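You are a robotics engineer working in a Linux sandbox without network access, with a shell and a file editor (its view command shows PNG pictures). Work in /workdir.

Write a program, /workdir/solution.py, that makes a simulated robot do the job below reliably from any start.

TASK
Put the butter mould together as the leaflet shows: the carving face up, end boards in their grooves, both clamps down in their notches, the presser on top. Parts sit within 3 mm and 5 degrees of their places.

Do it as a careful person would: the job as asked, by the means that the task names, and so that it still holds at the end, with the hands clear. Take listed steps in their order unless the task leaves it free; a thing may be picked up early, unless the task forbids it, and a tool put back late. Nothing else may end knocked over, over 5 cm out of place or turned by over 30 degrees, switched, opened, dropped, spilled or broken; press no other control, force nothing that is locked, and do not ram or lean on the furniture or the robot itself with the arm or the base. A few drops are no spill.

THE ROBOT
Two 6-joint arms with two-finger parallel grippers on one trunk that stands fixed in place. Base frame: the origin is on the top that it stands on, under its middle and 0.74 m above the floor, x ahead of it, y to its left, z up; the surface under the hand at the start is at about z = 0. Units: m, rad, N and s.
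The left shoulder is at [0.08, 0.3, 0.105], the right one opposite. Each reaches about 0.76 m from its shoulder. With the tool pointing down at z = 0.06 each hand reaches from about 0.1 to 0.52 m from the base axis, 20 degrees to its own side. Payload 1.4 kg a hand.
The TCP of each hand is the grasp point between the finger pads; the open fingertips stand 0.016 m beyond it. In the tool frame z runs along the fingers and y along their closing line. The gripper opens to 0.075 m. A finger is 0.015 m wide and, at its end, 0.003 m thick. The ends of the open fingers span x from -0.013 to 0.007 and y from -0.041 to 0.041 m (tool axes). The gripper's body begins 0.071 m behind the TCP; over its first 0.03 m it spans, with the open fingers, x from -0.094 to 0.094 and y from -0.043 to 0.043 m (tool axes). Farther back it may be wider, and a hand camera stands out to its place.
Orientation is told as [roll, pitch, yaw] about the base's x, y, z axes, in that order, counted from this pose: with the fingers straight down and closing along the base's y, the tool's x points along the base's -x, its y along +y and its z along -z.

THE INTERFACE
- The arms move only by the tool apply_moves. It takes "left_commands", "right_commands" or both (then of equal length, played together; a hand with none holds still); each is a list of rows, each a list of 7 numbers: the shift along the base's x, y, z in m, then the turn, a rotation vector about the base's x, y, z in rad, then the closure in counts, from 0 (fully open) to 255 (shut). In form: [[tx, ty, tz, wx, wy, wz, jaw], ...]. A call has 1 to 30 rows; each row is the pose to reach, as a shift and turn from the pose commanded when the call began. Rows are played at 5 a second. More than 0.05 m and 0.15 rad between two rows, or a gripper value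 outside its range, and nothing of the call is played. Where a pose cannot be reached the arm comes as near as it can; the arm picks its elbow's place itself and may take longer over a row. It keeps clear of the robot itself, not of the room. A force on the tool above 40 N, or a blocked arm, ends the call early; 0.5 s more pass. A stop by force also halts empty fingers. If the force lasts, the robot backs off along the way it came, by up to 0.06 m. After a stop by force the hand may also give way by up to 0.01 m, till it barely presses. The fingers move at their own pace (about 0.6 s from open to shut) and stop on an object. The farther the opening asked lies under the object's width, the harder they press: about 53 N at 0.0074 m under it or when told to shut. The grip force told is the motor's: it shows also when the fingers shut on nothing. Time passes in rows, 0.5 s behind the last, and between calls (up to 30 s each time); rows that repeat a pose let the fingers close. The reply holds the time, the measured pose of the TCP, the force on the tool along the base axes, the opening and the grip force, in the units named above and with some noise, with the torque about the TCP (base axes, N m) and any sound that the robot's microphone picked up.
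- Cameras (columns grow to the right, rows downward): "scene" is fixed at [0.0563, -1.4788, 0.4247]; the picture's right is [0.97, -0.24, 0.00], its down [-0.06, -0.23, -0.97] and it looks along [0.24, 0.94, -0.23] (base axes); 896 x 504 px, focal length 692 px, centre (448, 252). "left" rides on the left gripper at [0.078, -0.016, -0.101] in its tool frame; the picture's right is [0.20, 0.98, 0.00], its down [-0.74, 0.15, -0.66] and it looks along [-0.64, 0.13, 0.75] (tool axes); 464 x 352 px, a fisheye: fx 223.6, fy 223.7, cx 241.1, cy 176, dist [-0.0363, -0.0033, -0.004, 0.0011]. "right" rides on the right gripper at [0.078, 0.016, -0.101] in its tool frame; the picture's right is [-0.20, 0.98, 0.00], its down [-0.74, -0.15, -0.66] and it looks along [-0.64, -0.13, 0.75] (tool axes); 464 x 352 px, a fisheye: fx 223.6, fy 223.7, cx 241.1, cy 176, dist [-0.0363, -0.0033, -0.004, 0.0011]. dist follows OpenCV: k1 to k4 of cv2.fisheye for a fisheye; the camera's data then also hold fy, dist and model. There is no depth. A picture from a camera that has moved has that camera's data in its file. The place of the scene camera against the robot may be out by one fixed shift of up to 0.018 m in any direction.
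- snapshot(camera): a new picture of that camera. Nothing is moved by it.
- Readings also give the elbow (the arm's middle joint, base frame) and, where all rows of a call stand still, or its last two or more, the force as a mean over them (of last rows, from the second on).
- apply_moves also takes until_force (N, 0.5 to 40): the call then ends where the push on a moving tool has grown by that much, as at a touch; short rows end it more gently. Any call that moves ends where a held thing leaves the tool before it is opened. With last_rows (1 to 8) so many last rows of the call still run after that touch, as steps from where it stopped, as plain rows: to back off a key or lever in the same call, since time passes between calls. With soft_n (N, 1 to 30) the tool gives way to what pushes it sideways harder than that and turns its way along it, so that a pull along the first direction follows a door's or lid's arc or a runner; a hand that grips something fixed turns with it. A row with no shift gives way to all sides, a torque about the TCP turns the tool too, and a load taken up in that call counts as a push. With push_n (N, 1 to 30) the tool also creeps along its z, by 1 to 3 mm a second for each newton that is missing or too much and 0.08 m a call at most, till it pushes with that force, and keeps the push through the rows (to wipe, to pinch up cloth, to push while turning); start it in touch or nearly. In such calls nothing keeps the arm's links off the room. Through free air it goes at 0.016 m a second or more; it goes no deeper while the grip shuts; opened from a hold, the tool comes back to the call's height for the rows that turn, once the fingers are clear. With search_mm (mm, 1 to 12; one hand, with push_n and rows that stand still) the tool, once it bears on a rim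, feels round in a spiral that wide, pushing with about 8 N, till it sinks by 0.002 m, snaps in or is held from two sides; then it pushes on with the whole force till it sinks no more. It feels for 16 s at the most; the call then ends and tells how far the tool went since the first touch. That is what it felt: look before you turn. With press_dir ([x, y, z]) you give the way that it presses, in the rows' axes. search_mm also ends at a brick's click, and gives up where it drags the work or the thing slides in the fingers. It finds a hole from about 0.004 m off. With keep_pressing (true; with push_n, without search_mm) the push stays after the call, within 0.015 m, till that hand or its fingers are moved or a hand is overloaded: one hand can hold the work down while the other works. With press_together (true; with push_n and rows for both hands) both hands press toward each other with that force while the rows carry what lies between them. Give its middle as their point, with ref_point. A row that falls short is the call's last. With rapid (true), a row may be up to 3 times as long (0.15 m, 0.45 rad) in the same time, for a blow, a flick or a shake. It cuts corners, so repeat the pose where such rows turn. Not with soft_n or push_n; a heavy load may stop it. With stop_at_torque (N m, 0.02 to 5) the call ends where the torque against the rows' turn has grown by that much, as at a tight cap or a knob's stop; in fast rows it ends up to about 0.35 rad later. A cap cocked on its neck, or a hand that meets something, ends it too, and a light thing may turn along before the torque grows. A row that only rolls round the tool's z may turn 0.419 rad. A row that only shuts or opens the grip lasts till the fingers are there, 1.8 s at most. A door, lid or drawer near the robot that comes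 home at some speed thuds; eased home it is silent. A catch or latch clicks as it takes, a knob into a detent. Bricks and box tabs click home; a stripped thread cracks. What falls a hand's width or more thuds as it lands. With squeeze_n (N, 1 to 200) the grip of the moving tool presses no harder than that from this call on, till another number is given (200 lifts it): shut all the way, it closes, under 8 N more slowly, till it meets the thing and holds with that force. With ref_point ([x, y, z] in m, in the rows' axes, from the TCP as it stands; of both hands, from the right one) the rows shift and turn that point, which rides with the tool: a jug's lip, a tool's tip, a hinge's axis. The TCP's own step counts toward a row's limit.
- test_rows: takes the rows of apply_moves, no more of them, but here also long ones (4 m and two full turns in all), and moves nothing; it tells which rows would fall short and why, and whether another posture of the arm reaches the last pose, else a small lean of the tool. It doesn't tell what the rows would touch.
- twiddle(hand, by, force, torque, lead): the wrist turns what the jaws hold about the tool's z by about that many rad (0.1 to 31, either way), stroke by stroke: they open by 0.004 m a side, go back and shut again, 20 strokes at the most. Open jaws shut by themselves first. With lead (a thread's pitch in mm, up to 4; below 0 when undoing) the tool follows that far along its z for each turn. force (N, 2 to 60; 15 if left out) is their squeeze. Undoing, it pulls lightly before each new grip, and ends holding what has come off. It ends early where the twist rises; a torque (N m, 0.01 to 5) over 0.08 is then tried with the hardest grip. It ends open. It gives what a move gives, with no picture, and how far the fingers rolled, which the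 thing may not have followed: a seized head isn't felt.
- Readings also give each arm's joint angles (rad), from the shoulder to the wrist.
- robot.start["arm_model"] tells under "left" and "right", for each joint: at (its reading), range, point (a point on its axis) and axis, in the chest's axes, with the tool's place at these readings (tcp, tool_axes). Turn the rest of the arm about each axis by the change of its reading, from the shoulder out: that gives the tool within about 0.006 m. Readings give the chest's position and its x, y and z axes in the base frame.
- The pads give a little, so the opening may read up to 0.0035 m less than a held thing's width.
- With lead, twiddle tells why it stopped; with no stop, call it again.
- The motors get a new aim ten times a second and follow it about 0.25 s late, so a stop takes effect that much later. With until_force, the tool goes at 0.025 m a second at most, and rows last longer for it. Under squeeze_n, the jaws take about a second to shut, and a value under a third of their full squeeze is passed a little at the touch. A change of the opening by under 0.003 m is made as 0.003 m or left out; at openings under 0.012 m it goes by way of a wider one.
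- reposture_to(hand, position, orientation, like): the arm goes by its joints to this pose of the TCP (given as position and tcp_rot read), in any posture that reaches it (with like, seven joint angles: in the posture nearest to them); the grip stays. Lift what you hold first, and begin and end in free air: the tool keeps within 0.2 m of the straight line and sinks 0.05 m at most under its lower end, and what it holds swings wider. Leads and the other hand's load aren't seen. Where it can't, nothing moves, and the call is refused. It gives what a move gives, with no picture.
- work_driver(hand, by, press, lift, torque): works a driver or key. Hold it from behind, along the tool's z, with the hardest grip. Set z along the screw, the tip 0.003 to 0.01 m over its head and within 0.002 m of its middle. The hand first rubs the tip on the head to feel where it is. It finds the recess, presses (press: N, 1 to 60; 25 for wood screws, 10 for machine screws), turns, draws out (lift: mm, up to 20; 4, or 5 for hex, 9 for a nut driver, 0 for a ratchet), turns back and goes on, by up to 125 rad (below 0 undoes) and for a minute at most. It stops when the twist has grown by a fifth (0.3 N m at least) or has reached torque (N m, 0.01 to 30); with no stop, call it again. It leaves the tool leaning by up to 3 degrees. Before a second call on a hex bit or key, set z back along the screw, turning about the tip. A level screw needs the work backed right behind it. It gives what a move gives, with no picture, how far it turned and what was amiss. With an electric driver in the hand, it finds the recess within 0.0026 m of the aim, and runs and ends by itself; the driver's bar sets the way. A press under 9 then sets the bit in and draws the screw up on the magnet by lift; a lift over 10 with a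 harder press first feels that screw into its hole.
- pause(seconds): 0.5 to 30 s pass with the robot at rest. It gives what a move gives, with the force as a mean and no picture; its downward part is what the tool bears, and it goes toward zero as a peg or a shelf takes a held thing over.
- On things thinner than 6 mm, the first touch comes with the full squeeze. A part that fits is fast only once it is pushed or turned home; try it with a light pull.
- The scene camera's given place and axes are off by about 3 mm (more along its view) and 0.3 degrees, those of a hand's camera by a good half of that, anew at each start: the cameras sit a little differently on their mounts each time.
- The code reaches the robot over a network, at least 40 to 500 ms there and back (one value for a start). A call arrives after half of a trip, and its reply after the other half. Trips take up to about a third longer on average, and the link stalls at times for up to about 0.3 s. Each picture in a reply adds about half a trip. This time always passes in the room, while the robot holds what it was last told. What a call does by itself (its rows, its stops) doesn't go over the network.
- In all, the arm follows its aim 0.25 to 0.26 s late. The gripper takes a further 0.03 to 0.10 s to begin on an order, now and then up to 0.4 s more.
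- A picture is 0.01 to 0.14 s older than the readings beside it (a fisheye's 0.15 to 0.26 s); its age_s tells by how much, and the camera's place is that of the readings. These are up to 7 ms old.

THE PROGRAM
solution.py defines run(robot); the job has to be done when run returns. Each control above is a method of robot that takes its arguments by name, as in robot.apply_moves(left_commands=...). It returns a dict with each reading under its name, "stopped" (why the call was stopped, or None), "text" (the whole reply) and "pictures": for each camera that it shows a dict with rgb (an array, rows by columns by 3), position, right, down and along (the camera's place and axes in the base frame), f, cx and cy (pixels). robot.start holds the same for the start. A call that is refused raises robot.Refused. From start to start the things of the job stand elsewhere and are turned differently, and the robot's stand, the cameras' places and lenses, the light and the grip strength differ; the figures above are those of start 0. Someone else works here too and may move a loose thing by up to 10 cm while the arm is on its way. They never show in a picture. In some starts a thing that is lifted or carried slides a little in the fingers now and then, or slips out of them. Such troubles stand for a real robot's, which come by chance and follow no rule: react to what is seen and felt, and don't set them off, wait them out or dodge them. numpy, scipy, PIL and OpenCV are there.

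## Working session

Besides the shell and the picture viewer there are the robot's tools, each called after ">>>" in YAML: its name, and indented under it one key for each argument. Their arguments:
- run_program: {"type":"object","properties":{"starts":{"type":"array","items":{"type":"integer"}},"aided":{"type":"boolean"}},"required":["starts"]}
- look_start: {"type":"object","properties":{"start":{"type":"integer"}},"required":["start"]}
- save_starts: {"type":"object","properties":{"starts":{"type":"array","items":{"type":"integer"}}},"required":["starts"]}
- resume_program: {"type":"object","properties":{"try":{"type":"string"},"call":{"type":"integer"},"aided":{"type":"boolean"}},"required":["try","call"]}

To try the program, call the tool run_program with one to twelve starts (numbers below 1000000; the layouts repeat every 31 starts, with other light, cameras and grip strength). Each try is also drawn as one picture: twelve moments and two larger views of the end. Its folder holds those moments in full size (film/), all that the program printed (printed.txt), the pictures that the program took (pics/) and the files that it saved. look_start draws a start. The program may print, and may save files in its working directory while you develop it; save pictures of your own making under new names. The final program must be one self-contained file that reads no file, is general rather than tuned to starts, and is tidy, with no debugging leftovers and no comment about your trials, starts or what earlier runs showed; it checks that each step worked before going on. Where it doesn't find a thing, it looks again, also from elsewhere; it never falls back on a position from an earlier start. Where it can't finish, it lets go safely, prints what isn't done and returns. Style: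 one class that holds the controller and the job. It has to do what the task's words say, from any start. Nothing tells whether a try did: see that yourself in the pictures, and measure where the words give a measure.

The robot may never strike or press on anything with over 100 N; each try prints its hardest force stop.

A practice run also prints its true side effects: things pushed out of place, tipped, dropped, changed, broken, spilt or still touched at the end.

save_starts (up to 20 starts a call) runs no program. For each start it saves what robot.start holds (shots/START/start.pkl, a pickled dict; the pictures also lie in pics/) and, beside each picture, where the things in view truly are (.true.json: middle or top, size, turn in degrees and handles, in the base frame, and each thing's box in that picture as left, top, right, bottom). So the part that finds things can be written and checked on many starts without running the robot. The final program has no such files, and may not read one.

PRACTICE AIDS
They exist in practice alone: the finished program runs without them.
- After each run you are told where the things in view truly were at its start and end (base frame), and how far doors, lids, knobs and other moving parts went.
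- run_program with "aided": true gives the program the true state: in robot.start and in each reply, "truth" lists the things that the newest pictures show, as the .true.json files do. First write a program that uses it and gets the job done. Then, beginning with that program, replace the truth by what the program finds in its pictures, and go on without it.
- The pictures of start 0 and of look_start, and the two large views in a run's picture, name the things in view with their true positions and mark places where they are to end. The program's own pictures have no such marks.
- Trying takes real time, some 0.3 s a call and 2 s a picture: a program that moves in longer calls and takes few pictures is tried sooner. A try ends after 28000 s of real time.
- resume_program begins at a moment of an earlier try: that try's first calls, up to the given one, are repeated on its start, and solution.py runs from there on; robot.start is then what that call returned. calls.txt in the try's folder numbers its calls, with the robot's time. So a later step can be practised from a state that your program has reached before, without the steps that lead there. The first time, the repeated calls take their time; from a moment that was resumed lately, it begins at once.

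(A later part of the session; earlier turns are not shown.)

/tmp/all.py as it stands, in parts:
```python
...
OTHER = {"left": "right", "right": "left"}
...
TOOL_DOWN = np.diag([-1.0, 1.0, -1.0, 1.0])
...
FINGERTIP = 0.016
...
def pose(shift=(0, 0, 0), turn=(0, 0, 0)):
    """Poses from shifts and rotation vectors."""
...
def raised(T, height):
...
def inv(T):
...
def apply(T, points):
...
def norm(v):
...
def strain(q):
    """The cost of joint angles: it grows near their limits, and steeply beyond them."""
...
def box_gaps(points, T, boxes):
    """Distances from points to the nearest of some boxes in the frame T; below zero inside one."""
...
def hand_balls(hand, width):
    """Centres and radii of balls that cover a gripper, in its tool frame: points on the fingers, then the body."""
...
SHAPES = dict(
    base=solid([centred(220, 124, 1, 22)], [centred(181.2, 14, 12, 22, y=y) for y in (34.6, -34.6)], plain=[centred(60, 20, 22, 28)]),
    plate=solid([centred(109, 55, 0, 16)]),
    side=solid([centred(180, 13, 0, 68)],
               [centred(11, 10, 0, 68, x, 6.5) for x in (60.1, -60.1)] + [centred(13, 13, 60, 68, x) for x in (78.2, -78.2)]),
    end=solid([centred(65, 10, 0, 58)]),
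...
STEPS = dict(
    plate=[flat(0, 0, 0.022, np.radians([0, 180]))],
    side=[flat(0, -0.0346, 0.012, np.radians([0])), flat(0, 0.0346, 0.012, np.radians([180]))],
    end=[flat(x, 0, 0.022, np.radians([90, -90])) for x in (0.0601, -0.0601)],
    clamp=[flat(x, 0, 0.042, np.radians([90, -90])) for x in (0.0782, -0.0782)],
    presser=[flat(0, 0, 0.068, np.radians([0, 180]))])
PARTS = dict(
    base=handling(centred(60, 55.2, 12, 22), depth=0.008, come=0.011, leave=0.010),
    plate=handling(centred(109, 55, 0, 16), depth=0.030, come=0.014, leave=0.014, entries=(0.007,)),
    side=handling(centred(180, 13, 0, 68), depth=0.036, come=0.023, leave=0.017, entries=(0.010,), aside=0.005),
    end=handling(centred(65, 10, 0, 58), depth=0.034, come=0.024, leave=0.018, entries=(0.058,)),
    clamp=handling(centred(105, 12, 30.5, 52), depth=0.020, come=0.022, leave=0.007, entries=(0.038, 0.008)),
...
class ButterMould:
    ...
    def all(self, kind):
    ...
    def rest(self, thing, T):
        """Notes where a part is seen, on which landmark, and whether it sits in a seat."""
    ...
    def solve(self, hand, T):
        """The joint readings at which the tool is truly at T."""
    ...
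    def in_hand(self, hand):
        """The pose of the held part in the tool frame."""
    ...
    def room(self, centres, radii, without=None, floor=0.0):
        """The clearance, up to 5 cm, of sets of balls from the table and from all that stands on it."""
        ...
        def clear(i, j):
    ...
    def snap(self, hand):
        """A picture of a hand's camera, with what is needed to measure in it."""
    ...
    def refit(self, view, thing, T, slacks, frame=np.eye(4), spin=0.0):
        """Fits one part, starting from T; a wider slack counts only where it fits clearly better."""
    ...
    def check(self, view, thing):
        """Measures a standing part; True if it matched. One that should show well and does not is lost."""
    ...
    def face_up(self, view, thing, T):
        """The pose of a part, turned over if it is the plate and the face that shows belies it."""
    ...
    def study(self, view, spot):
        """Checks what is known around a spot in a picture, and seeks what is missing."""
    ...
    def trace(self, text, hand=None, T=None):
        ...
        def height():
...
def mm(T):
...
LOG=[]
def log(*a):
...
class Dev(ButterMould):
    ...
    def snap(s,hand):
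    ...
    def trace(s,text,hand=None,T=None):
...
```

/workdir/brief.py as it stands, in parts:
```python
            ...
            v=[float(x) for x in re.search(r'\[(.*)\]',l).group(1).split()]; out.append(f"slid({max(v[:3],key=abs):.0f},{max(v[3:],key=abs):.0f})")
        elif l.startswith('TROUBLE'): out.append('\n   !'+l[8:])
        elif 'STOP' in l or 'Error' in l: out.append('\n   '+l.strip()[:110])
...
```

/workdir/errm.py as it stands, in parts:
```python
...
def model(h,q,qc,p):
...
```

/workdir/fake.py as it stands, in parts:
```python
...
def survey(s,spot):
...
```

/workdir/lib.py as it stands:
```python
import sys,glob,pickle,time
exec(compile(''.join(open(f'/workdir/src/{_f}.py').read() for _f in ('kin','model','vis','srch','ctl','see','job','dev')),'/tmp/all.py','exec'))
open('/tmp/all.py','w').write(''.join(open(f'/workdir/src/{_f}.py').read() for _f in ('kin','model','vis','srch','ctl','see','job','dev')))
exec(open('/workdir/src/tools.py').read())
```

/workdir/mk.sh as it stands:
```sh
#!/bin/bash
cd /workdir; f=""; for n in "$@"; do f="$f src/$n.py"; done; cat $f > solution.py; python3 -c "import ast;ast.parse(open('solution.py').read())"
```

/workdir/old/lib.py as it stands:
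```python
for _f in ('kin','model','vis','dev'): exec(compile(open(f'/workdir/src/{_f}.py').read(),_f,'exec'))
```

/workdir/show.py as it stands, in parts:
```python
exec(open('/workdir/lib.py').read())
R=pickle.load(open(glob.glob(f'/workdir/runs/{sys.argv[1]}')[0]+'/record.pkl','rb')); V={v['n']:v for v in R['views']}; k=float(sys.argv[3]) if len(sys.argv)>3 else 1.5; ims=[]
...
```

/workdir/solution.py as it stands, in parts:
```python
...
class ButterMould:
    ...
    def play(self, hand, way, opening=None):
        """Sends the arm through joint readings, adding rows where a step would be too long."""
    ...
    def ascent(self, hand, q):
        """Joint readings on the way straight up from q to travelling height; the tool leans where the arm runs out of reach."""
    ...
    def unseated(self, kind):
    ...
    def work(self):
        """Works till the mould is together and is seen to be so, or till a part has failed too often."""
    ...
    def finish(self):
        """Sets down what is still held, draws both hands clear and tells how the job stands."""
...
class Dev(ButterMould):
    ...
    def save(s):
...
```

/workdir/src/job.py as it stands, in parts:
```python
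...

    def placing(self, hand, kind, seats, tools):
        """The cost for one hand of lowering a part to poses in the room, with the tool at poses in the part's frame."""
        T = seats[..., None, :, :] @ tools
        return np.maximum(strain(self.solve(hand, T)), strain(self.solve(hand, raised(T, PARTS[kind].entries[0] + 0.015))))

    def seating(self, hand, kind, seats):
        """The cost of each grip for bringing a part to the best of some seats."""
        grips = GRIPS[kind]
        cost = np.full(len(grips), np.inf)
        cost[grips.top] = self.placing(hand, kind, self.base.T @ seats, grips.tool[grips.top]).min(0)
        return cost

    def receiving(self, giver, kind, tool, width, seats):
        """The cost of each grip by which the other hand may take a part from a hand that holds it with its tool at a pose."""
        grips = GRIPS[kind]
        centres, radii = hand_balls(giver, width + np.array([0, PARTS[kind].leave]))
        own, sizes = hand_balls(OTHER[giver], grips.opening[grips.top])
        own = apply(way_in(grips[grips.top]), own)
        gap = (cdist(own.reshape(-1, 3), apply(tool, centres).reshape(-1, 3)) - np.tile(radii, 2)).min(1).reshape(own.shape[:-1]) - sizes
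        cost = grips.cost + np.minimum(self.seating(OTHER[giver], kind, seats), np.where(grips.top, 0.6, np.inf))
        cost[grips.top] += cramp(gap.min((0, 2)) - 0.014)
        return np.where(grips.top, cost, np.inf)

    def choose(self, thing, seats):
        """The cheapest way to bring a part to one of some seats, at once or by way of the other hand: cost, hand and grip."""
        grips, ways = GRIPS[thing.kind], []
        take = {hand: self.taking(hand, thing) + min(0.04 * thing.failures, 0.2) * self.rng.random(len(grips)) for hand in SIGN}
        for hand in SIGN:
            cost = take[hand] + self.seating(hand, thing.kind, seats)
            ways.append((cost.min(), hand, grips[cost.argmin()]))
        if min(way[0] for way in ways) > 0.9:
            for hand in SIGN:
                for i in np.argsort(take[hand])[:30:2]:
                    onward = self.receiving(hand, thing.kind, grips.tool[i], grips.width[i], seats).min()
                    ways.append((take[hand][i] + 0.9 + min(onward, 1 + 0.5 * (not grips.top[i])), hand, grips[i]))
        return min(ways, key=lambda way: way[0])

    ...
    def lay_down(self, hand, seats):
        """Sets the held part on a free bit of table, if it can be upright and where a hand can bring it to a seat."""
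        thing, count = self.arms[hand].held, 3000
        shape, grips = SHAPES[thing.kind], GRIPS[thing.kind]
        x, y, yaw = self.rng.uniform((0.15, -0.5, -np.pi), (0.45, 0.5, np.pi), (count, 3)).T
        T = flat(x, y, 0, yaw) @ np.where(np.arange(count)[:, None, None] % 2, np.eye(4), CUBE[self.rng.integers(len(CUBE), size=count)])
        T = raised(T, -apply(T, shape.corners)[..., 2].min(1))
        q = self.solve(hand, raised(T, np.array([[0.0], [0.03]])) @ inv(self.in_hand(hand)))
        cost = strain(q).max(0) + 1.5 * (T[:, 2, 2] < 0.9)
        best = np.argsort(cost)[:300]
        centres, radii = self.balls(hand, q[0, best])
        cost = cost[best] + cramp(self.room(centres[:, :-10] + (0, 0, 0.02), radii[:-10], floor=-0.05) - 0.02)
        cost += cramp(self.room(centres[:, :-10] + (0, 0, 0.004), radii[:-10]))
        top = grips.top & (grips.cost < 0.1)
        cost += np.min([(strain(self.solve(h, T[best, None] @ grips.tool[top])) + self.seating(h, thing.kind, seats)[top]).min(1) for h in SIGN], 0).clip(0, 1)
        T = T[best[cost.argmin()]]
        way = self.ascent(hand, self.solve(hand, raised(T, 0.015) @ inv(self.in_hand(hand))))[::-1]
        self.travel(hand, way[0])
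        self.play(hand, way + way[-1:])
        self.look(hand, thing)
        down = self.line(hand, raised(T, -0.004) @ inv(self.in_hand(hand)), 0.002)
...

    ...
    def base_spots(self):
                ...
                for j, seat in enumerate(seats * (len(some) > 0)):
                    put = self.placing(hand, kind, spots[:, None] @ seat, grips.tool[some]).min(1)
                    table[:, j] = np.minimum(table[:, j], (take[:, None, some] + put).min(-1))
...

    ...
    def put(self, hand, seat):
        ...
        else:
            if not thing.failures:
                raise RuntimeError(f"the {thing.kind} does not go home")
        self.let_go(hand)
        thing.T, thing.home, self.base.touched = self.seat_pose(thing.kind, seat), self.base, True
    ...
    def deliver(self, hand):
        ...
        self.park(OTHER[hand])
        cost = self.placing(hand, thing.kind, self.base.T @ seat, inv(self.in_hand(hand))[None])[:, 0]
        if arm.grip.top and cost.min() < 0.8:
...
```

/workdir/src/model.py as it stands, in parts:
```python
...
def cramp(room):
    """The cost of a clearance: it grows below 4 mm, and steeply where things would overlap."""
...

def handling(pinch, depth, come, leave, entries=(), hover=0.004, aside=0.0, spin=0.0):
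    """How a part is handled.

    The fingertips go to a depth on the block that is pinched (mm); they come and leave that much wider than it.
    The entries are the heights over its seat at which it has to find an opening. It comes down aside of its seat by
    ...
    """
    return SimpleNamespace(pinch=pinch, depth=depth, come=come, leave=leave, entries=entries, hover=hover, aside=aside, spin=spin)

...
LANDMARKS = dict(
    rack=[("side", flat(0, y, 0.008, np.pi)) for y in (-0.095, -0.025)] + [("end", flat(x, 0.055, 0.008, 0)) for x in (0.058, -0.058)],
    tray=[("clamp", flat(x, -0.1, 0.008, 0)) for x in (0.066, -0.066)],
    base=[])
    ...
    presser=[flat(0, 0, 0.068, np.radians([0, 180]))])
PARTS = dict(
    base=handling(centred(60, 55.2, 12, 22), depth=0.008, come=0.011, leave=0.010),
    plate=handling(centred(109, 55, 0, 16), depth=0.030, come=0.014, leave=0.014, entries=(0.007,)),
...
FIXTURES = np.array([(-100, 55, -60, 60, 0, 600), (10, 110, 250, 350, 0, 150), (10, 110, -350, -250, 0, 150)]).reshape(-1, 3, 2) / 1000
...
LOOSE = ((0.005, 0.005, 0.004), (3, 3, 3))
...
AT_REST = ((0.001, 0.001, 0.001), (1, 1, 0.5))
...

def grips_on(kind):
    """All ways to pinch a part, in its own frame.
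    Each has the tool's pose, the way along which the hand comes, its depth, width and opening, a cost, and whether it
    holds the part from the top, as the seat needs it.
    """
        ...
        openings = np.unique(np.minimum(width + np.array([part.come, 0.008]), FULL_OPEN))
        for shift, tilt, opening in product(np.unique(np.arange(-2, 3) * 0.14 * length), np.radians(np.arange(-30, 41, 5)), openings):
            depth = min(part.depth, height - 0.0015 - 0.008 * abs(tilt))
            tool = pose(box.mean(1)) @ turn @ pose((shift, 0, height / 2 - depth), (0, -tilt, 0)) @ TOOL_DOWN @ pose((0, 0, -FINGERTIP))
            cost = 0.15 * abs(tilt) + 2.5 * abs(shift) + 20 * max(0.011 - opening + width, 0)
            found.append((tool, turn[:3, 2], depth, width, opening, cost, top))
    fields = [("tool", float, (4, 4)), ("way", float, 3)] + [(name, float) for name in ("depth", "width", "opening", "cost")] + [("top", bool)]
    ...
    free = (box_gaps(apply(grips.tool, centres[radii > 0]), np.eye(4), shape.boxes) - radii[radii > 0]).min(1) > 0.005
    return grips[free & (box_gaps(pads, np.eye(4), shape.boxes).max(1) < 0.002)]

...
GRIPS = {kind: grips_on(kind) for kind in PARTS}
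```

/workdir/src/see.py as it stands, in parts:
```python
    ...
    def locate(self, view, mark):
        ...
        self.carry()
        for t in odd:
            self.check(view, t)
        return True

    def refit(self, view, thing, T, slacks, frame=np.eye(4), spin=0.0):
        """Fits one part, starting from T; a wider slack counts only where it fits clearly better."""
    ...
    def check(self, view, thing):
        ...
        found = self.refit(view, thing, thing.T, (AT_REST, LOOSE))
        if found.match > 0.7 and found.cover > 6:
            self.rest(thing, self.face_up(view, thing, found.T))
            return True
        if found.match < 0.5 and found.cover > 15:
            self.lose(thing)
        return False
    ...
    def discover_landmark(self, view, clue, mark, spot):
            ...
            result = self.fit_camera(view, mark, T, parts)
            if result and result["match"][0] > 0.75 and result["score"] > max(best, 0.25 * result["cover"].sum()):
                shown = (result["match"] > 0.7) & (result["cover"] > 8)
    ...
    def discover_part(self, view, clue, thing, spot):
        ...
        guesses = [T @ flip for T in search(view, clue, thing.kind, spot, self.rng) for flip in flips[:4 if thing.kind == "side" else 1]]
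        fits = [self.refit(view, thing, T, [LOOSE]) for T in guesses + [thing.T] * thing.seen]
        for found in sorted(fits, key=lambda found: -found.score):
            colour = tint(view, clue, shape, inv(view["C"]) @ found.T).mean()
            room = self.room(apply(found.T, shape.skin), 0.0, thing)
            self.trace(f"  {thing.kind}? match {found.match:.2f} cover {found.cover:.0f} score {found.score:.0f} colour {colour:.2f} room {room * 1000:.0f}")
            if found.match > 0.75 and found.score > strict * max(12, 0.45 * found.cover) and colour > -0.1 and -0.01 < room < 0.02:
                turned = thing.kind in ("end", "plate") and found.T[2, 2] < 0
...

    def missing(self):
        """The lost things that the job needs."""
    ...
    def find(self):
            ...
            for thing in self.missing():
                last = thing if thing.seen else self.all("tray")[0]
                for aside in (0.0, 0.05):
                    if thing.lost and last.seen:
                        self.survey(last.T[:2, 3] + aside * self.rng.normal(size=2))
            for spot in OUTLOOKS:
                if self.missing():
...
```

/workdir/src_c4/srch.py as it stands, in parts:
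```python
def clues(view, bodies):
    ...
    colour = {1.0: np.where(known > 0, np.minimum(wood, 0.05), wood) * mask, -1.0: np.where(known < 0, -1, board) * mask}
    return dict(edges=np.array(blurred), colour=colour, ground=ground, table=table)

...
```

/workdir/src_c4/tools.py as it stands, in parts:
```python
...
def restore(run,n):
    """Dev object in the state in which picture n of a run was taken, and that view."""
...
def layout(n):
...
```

View /workdir/v/a.png

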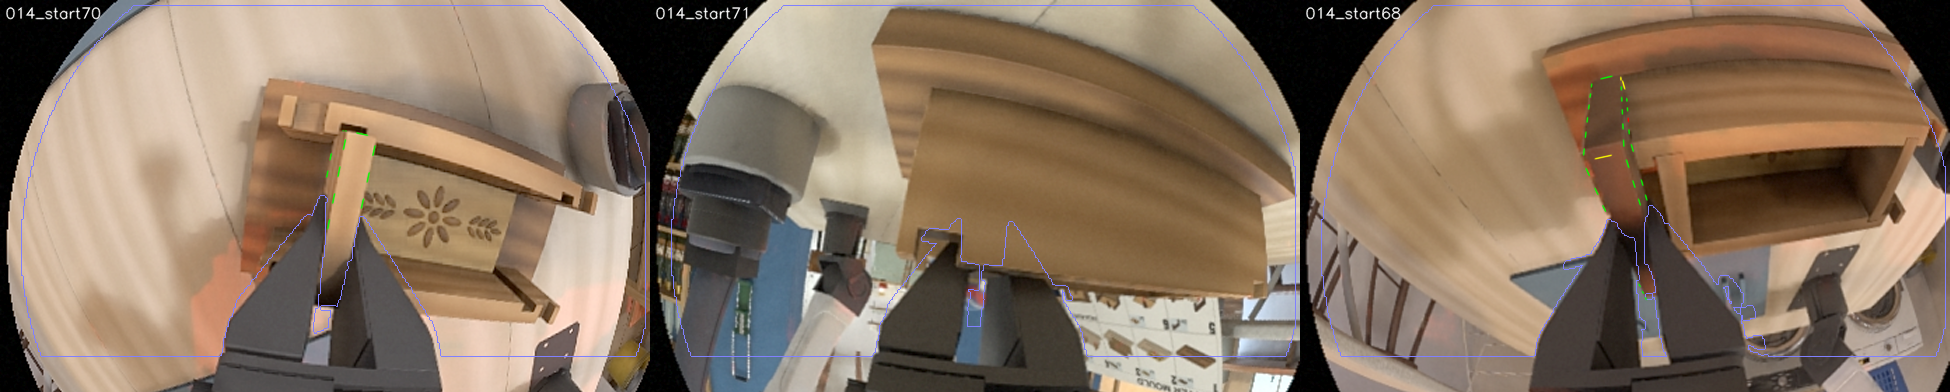

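```bash
cd /workdir && cat > /tmp/t.py <<'E'
exec(open('/workdir/lib.py').read())
for kind,depths in (('end',(0.034,0.026,0.02)),('side',(0.036,)),('clamp',(0.02,)),('presser',(0.026,))):
  part=PARTS[kind]; box=np.reshape(part.pinch,(3,2))/1000; length,width,height=np.diff(box)[:,0]
  earlier=[(seat[0],SHAPES[k].boxes) for k in list(STEPS)[:list(STEPS).index(kind)] for seat in STEPS[k]]
  c,r=hand_balls('left',width)
  for depth in depths:
    print(kind,depth,'tilts',np.arange(-30,41,10))
    for shift in np.unique(np.arange(-2,3)*0.14*length):
        row=[]
        for tilt in np.radians(np.arange(-30,41,10)):
            tool=pose(box.mean(1))@pose((shift,0,height/2-depth),(0,-tilt,0))@TOOL_DOWN@pose((0,0,-FINGERTIP))
            P=apply(STEPS[kind][0][0]@tool,c)
            row.append(min((box_gaps(P,T,b)-r).min() for T,b in earlier)*1000)
        if kind=='end' or shift==0: print('  ',round(shift*1000),np.round(row))
E
python3 /tmp/t.py
```

```text
end 0.034 tilts [-30 -20 -10   0  10  20  30  40]
   -18 [-2. -2. -0.  4. -1. -4. -6. -3.]
   -9 [-3. -2. -2.  2.  7.  1. -4. -5.]
   0 [-5. -2. -2. -1.  4.  6.  3. -2.]
   9 [-6. -3. -1. -3. -2.  1.  5.  3.]
   18 [-5. -5. -6. -2. -4. -1. -1.  3.]
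end 0.026 tilts [-30 -20 -10   0  10  20  30  40]
   -18 [-2. -1.  4.  4. -0. -4. -6. -3.]
   -9 [-3. -2.  1.  7.  9.  5.  1. -3.]
   0 [-4. -2. -2. -1.  5. 12.  6.  1.]
   9 [-6. -2. -1. -1.  0.  4.  8.  6.]
   18 [-5. -5. -2. -1. -4. -1. -1.  3.]
end 0.02 tilts [-30 -20 -10   0  10  20  30  40]
   -18 [-2.  2.  4.  4.  2. -0. -3. -3.]
   -9 [-3. -1.  5. 10.  9.  5.  2. -0.]
   0 [-4. -2. -1.  5.  9. 13.  9.  3.]
   9 [-3. -2. -1. -1.  0.  5. 10. 11.]
   18 [-5. -4. -2. -1. -1. -1.  1.  3.]
side 0.036 tilts [-30 -20 -10   0  10  20  30  40]
   0 [2. 3. 4. 6. 5. 4. 3. 2.]
clamp 0.02 tilts [-30 -20 -10   0  10  20  30  40]
   0 [1. 3. 4. 4. 4. 3. 1. 1.]
presser 0.026 tilts [-30 -20 -10   0  10  20  30  40]
   0 [22. 23. 24. 25. 24. 23. 22. 22.]
```

```bash
cd /workdir && cat > ed.py <<'E'
def sub(f,a,b,n=1):
    s=open(f'/workdir/src/{f}.py').read(); assert s.count(a)==n,(f,a,s.count(a)); open(f'/workdir/src/{f}.py','w').write(s.replace(a,b))
E
python3 - <<'E'
from ed import sub
s=open('src/model.py').read()
import re
s=re.sub(r'depth=(0\.\d+), come',r'depths=(\1,), come',s).replace('depths=(0.034,)','depths=(0.034, 0.026)')
s=s.replace('def handling(pinch, depth,','def handling(pinch, depths,').replace('pinch=pinch, depth=depth,','pinch=pinch, depths=depths,').replace('go to a depth on the block','go to one of the depths on the block')
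open('src/model.py','w').write(s)
sub('model','''        for shift, tilt, opening in product(np.unique(np.arange(-2, 3) * 0.14 * length), np.radians(np.arange(-30, 41, 5)), openings):
            depth = min(part.depth, height - 0.0015 - 0.008 * abs(tilt))
''','''        shifts, tilts = np.unique(np.arange(-2, 3) * 0.14 * length), np.radians(np.arange(-30, 41, 5))
        for shift, tilt, opening, wanted in product(shifts, tilts, openings, part.depths if top else part.depths[:1]):
            depth = min(wanted, height - 0.0015 - 0.008 * abs(tilt))
''')
sub('model','''20 * max(0.011 - opening + width, 0)
''','''20 * max(0.011 - opening + width, 0) + 6 * (part.depths[0] - wanted)
''')
sub('model','''    return grips[free &''','''    for earlier in list(STEPS)[:list(PARTS).index(kind) - 1] * (kind in STEPS):
        fingers = apply(STEPS[kind][0][0] @ grips.tool, hand_balls("left", grips.width)[0][:, radii == 0])
        gap = np.min([box_gaps(fingers, seat[0], SHAPES[earlier].boxes) for seat in STEPS[earlier]], (0, 2))
        grips.cost += grips.top * 20 * np.clip(0.004 - gap, 0, 0.003)
        grips.top &= gap > 0.001
    return grips[free &''')
sub('model','''    holds the part from the top, as the seat needs it.''','''    holds the part from the top and clear of the parts that are seated before it, as its own seat needs it.''')
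sub('job','''    def placing(self, hand, kind, seats, tools):
        """The cost for one hand of lowering a part to poses in the room, with the tool at poses in the part's frame."""
        T = seats[..., None, :, :] @ tools
        return np.maximum(strain(self.solve(hand, T)), strain(self.solve(hand, raised(T, PARTS[kind].entries[0] + 0.015))))

    def seating(self, hand, kind, seats):
        """The cost of each grip for bringing a part to the best of some seats."""
        grips = GRIPS[kind]
        cost = np.full(len(grips), np.inf)
        cost[grips.top] = self.placing(hand, kind, self.base.T @ seats, grips.tool[grips.top]).min(0)
        return cost

    def receiving(self, giver, kind, tool, width, seats):
        """The cost of each grip by which the other hand may take a part from a hand that holds it with its tool at a pose."""
        grips = GRIPS[kind]
        centres, radii = hand_balls(giver, width + np.array([0, PARTS[kind].leave]))
''','''    def lowering(self, hand, kind, T):
        """The cost for one hand of lowering a part till the tool is at poses T: for its joints, and for nearing the trunk."""
        centres, radii = hand_balls(hand, 0)
        trunk = box_gaps(apply(T, centres[radii > 0]), np.eye(4), FIXTURES[:1]) - radii[radii > 0]
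        above = raised(T, PARTS[kind].entries[0] + 0.015)
        return np.maximum(strain(self.solve(hand, T)), strain(self.solve(hand, above))) + cramp(trunk.min(-1) + 0.008)

    def placing(self, hand, thing, seats, tools, width):
        """The cost for one hand of bringing a part to each of some seats, with the tool at each of some poses in the part's frame."""
        T = self.base.T @ seats[:, None] @ tools
        centres, radii = hand_balls(hand, width)
        return self.lowering(hand, thing.kind, T) + cramp(self.room(apply(T, centres), radii, thing))

    def seating(self, hand, thing, seats):
        """The cost of each grip for bringing a part to the best of some seats."""
        grips = GRIPS[thing.kind]
        cost = np.full(len(grips), np.inf)
        cost[grips.top] = self.placing(hand, thing, seats, grips.tool[grips.top], grips.width[grips.top]).min(0)
        return cost

    def receiving(self, giver, thing, tool, width, seats):
        """The cost of each grip by which the other hand may take a part from a hand that holds it with its tool at a pose."""
        grips = GRIPS[thing.kind]
        centres, radii = hand_balls(giver, width + np.array([0, PARTS[thing.kind].leave]))
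''')
sub('job','self.seating(OTHER[giver], kind, seats)','self.seating(OTHER[giver], thing, seats)')
sub('job','self.seating(hand, thing.kind, seats)','self.seating(hand, thing, seats)')
sub('job','self.seating(h, thing.kind, seats)','self.seating(h, thing, seats)')
sub('job','self.receiving(hand, thing.kind,','self.receiving(hand, thing,',2)
sub('job','self.placing(hand, kind, spots[:, None] @ seat, grips.tool[some]).min(1)','self.lowering(hand, kind, spots[:, None, None] @ seat[:, None] @ grips.tool[some]).min(1)')
sub('job','''        cost = self.placing(hand, thing.kind, self.base.T @ seat, inv(self.in_hand(hand))[None])[:, 0]''','''        cost = self.placing(hand, thing, seat, inv(self.in_hand(hand)), arm.width)[:, 0]''')
sub('job','''            if not thing.failures:
                raise RuntimeError(f"the {thing.kind} does not go home")
''','''            # Well within its guides, a part may be let go to settle by itself.
            if height() > max(part.entries[-1] - 0.005, 0.005) and not thing.failures:
                raise RuntimeError(f"the {thing.kind} does not go home")
''')
sub('see','''result["match"][0] > 0.75 and result["score"]''','''result["match"][0] > (0.55 if parts else 0.75) and result["score"]''')
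sub('see','''        for t in odd:
            self.check(view, t)
        return True
''','''        for t in odd:
            if not (mark is self.base and LOCKS.get(t.kind) in [part.kind for part in parts]):
                self.check(view, t)
        return True
''')
sub('model','''def grips_on(kind):''','''def grips_on(kind):''')
sub('model','''PARTS = dict(
''','''# A part has to be in its seat once this later one is.
LOCKS = dict(plate="end", side="clamp", end="presser")
PARTS = dict(
''')
sub('see','''        if found.match > 0.7 and found.cover > 6:
            self.rest(thing, self.face_up(view, thing, found.T))
            return True
        if found.match < 0.5 and found.cover > 15:
''','''        evidence = found.cover / (1 if thing.place is None else 1.7)
        if found.match > 0.7 and (found.cover if found.slack is AT_REST else evidence) > 6:
            self.rest(thing, self.face_up(view, thing, found.T))
            return True
        if found.match < 0.5 and evidence > 15:
''')
sub('srch','''    return dict(edges=np.array(blurred), colour=colour,''','''    return dict(edges=np.array(blurred), mask=view["mask"] * (fresh == 1), colour=colour,''')
sub('see','''        fits = [self.refit(view, thing, T, [LOOSE]) for T in guesses + [thing.T] * thing.seen]
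''','''        fits = [self.refit(dict(view, mask=clue["mask"]), thing, T, [LOOSE]) for T in guesses + [thing.T] * thing.seen]
''')
sub('see','''            self.trace(f"  {thing.kind}? match''','''            needed = strict * max(10, 0.45 * found.cover) * (1 + 3 * max(norm(found.T[:2, 3] - self.last_spot(thing)) - 0.2, 0))
            self.trace(f"  {thing.kind}? match''')
sub('see','''found.score > strict * max(12, 0.45 * found.cover) and''','''found.score > needed and''')
sub('see','''    def missing(self):''','''    def last_spot(self, thing):
        """Where a thing was last seen; a part that was never seen is expected on the tray."""
        return (thing if thing.seen else self.all("tray")[0]).T[:2, 3]

    def missing(self):''')
sub('see','''                last = thing if thing.seen else self.all("tray")[0]
                for aside in (0.0, 0.05):
                    if thing.lost and last.seen:
                        self.survey(last.T[:2, 3] + aside * self.rng.normal(size=2))
''','''                for aside in (0.0, 0.05):
                    if thing.lost and (thing.seen or thing.kind not in LANDMARKS and self.all("tray")[0].seen):
                        self.survey(self.last_spot(thing) + aside * self.rng.normal(size=2))
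''')
E
cat t5.py; ./mk.sh kin model vis srch ctl see job dev exp7 && timeout 100 python3 fake.py 9 | grep -v "^  " | tail -22
```

```text
exec(open('lib.py').read())
ims=[]
for d in sorted(glob.glob('runs/010_*'))[int(sys.argv[1]):int(sys.argv[2])]:
    n=int(d.split('start')[1]); V=pickle.load(open(d+'/survey.pkl','rb')); s=Dev(Replay(n)); t0=time.time(); LOG.clear()
    for v,spot in zip(V[1:4],OUTLOOKS):
        a=s.arms[v['hand']]; a.q=v['q']; a.width=v['width']; a.mount=v['mount0']; s.robot.r.pic=v['pic']
        s.arms[OTHER[v['hand']]].q=np.array([0.6*SIGN[OTHER[v['hand']]], -0.5, 1.9, 1.1, np.pi / 2, 0.0])
        view=s.snap(v['hand']); s.study(view,spot)
        im=draw(view,None,1.3,(0,270))
        for t in s.things:
            if t.seen and not t.lost: outline(im,view,t.kind,t.T,1.3,(0,255,0))
        ims.append(im)
    print(d,'%.0fs'%(time.time()-t0)); print('\n'.join(l[:150] for l in LOG if 'fit' not in l))
    for b in layout(n):
        if b['kind'] in('rack','tray','base','plate','presser'):
            t=s.all(b['kind'])[0]; print('  ',b['kind'],'LOST' if t.lost else mm(inv(b['T'])@t.T).round(),end='')
    print()
sheet(ims,'v/a.png',3)
== base left cost 0.91 to [0.19 0.08 0.   0.   0.   0.26] @ 0
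== plate right cost 0.05 grip [0.   0.   0.02 0.   0.   3.14] 0.069 @ 13
seated plate True [-0.  0.  0.  0.  0.  0.] @ 29
== side left cost 0.02 grip [-0.    0.    0.05  0.   -0.09  0.  ] 0.036 @ 29
seated side True [0. 0. 0. 0. 0. 0.] @ 46
== side left cost 0.05 grip [-0.01  0.    0.05  0.   -0.35  0.  ] 0.036 @ 46
seated side True [ 0. -0.  0.  0.  0.  0.] @ 62
== end left cost 0.17 grip [ 0.   -0.    0.04  0.94 -0.    3.  ] 0.034 @ 62
seated end True [0. 0. 0. 0. 0. 0.] @ 77
== end left cost 0.28 grip [ 0.   -0.    0.04  1.07 -0.    2.95] 0.034 @ 77
seated end True [-0. -0.  0.  0.  0.  0.] @ 93
== clamp right cost 0.04 grip [ 0.   -0.    0.05  0.41 -0.    3.11] 0.034 @ 93
seated clamp True [ 0.  0.  0.  0.  0. -0.] @ 112
== clamp left cost 0.03 grip [-0.    0.    0.05  0.   -0.17  0.  ] 0.034 @ 112
seated clamp True [ 0.  0.  0.  0.  0. -0.] @ 131
== presser right cost 0.04 grip [-0.   -0.    0.05  0.14 -0.24  1.04] 0.055 @ 131
seated presser True [ 0. -0.  0.  0.  0.  0.] @ 148
The butter mould is together.
calls 150 pics 0 t 387.6000000000003 cpu 12
left foot [0. 0. 0. 0. 0. 0.] off [0. 0. 0. 0. 0. 0.] sag [0. 0. 0. 0.] mount [0. 0. 0. 0. 0. 0.]
right foot [0. 0. 0. 0. 0. 0.] off [0. 0. 0. 0. 0. 0.] sag [0. 0. 0. 0.] mount [0. 0. 0. 0. 0. 0.]
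```

```bash
cd /workdir && cat > t6.py <<'E'
exec(open('lib.py').read())
for d in sorted(glob.glob('runs/'+sys.argv[1]))[int(sys.argv[2])::2]:
    run=d.split('/')[-1]; n=int(run.split('start')[1]); R=pickle.load(open(d+'/record.pkl','rb'))
    first=int([l for l in open(d+'/log.txt') if l.startswith('== ')][0].split('@')[1]); out=[]
    old=[l.split()[1]+'@'+l.split()[-1] for l in open(d+'/log.txt') if l.startswith('FOUND') and int(l.split()[-1])<=first]
    for v in R['views']:
        if v['call']>first or v['n'] in range(9,15): continue
        s,_=restore(run,v['n']); lost=[t for t in s.things if t.lost]; LOG.clear()
        s.study(s.snap(v['hand']),s.lookouts[-1][3:])
        for t in lost:
            if not t.lost:
                b=[b for b in layout(n) if b['kind']==t.kind][0]; e=mm(inv(b['T'])@t.T)
                out.append(f"{t.kind}@{v['call']}({norm(e[:3]):.0f},{np.degrees(np.arccos(t.T[2,2])):.0f})")
    print(run,'old',' '.join(old),'\n      new',' '.join(out),flush=True)
E
export OMP_NUM_THREADS=1; (python3 t6.py '01[34]_*' 0 > /tmp/a0 2>&1 &  python3 t6.py '01[34]_*' 1 > /tmp/a1 2>&1; wait); cat /tmp/a0 /tmp/a1
```

```text
/workdir/t6.py:13: RuntimeWarning: invalid value encountered in arccos
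  out.append(f"{t.kind}@{v['call']}({norm(e[:3]):.0f},{np.degrees(np.arccos(t.T[2,2])):.0f})")
013_start35 old rack@8 base@8 tray@13 plate@13 rack@18 presser@23 
      new rack@8(107,nan) base@8(5,0) tray@13(13,0) plate@13(12,4) presser@23(7,16)
013_start42 old rack@7 tray@10 presser@10 base@12 plate@21 
      new rack@7(5,0) tray@10(25,0) presser@10(30,8) base@12(16,0) plate@21(27,2)
014_start62 old rack@8 tray@12 presser@12 plate@12 base@16 
      new rack@8(12,nan) tray@12(7,nan) presser@12(10,2) plate@12(6,3) base@16(6,0)
014_start64 old rack@7 tray@10 presser@10 plate@10 base@12 
      new rack@7(10,nan) tray@10(9,0) presser@10(11,1) plate@10(9,2) base@12(9,0)
014_start66 old base@8 rack@17 tray@50 plate@50 presser@53 
      new base@8(8,0) tray@14(9,0) presser@14(11,2) plate@14(6,7) rack@17(10,0) tray@23(16,nan) plate@23(16,1) tray@25(8,0) presser@25(11,7) plate@25(7,3) tray@50(10,0) plate@50(12,6)
014_start68 old rack@8 tray@11 presser@11 plate@11 base@13 
      new rack@8(5,0) tray@11(1,0) presser@11(12,10) plate@11(4,3) base@13(4,nan)
014_start71 old base@8 tray@14 plate@14 rack@17 presser@21 
      new base@8(6,0) tray@14(3,nan) plate@14(6,9) rack@17(9,0) presser@21(11,1)
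/workdir/t6.py:13: RuntimeWarning: invalid value encountered in arccos
  out.append(f"{t.kind}@{v['call']}({norm(e[:3]):.0f},{np.degrees(np.arccos(t.T[2,2])):.0f})")
013_start38 old rack@7 tray@10 presser@10 plate@10 base@12 
      new rack@7(5,nan) tray@10(13,0) presser@10(13,1) plate@10(20,9) base@12(15,0)
013_start52 old rack@8 tray@11 presser@11 base@13 plate@34 
      new rack@8(6,0) tray@11(4,0) presser@11(4,2) base@13(6,0)
014_start63 old rack@7 tray@10 presser@10 plate@10 base@12 
      new rack@7(3,0) tray@10(5,0) presser@10(3,13) plate@10(5,4) base@12(3,nan)
014_start65 old rack@7 tray@10 presser@10 base@12 plate@21 
      new rack@7(3,0) tray@10(3,0) presser@10(13,8) base@12(4,nan) plate@21(2,10)
014_start67 old rack@7 tray@10 presser@10 plate@10 base@12 
      new rack@7(4,0) tray@10(2,0) presser@10(3,0) plate@10(3,7) base@12(5,0)
014_start70 old rack@7 tray@10 presser@10 plate@10 base@12 
      new rack@7(15,0) tray@10(7,0) presser@10(9,5) plate@10(5,2) base@12(3,0)
014_start72 old base@8 rack@18 tray@24 presser@24 plate@27 
      new base@8(11,0) tray@14(7,0) presser@14(9,6) plate@14(12,7) rack@18(8,0) tray@24(8,0) presser@24(8,1) plate@27(11,4)
```

```bash
cd /workdir && cat > src/exp8.py <<'E'
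class Dropper(Dev):
    def __init__(s,robot):
        super().__init__(robot); s.dice=np.random.default_rng(int(robot.start['pictures']['left']['rgb'].sum()))
        s.drops=list(s.dice.choice(['plate','side','side','end','end','clamp','clamp','presser'],2,replace=False)); log('DROPS',s.drops)
    def travel(s,hand,goal):
        a=s.arms[hand]
        if a.held is not None and a.held.kind in s.drops and s.dice.random()<(0.6 if len(s.unseated(a.held.kind))>1 else 1):
            s.drops.remove(a.held.kind); f=float(np.clip(s.dice.uniform(-.3,1.15),0,1)); rise=s.ascent(hand,a.goal)
            q=rise[-1]*(1-f)+goal*f; way=rise+([q] if f else [])
            if f==0: way=rise[:max(1,len(rise)//2)]
            s.play(hand,way); log('DROP',a.held.kind,round(f,2),mm(a.held.T))
            s.play(hand,way[-1:]*3,min(a.width+0.008,0.075)); s.play(hand,way[-1:]*3,0)
        super().travel(hand,goal)
def run(robot):
    s=Dropper(robot)
    try:
        s.work()
        s.finish()
    except Exception: log(traceback.format_exc()[-1200:]); print(traceback.format_exc().split('\n')[-2])
    s.save()
E
sed -i "s/        elif l.startswith('TROUBLE')/        elif l.startswith('DROP '): out.append('\\\\n   '+' '.join(l.split()[:3]))\n        elif l.startswith('TROUBLE')/" brief.py
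./mk.sh kin model vis srch ctl see job dev exp8; python3 -c "
import ast;print(len(open('solution.py').read().splitlines()))"
```

```text
1670
```

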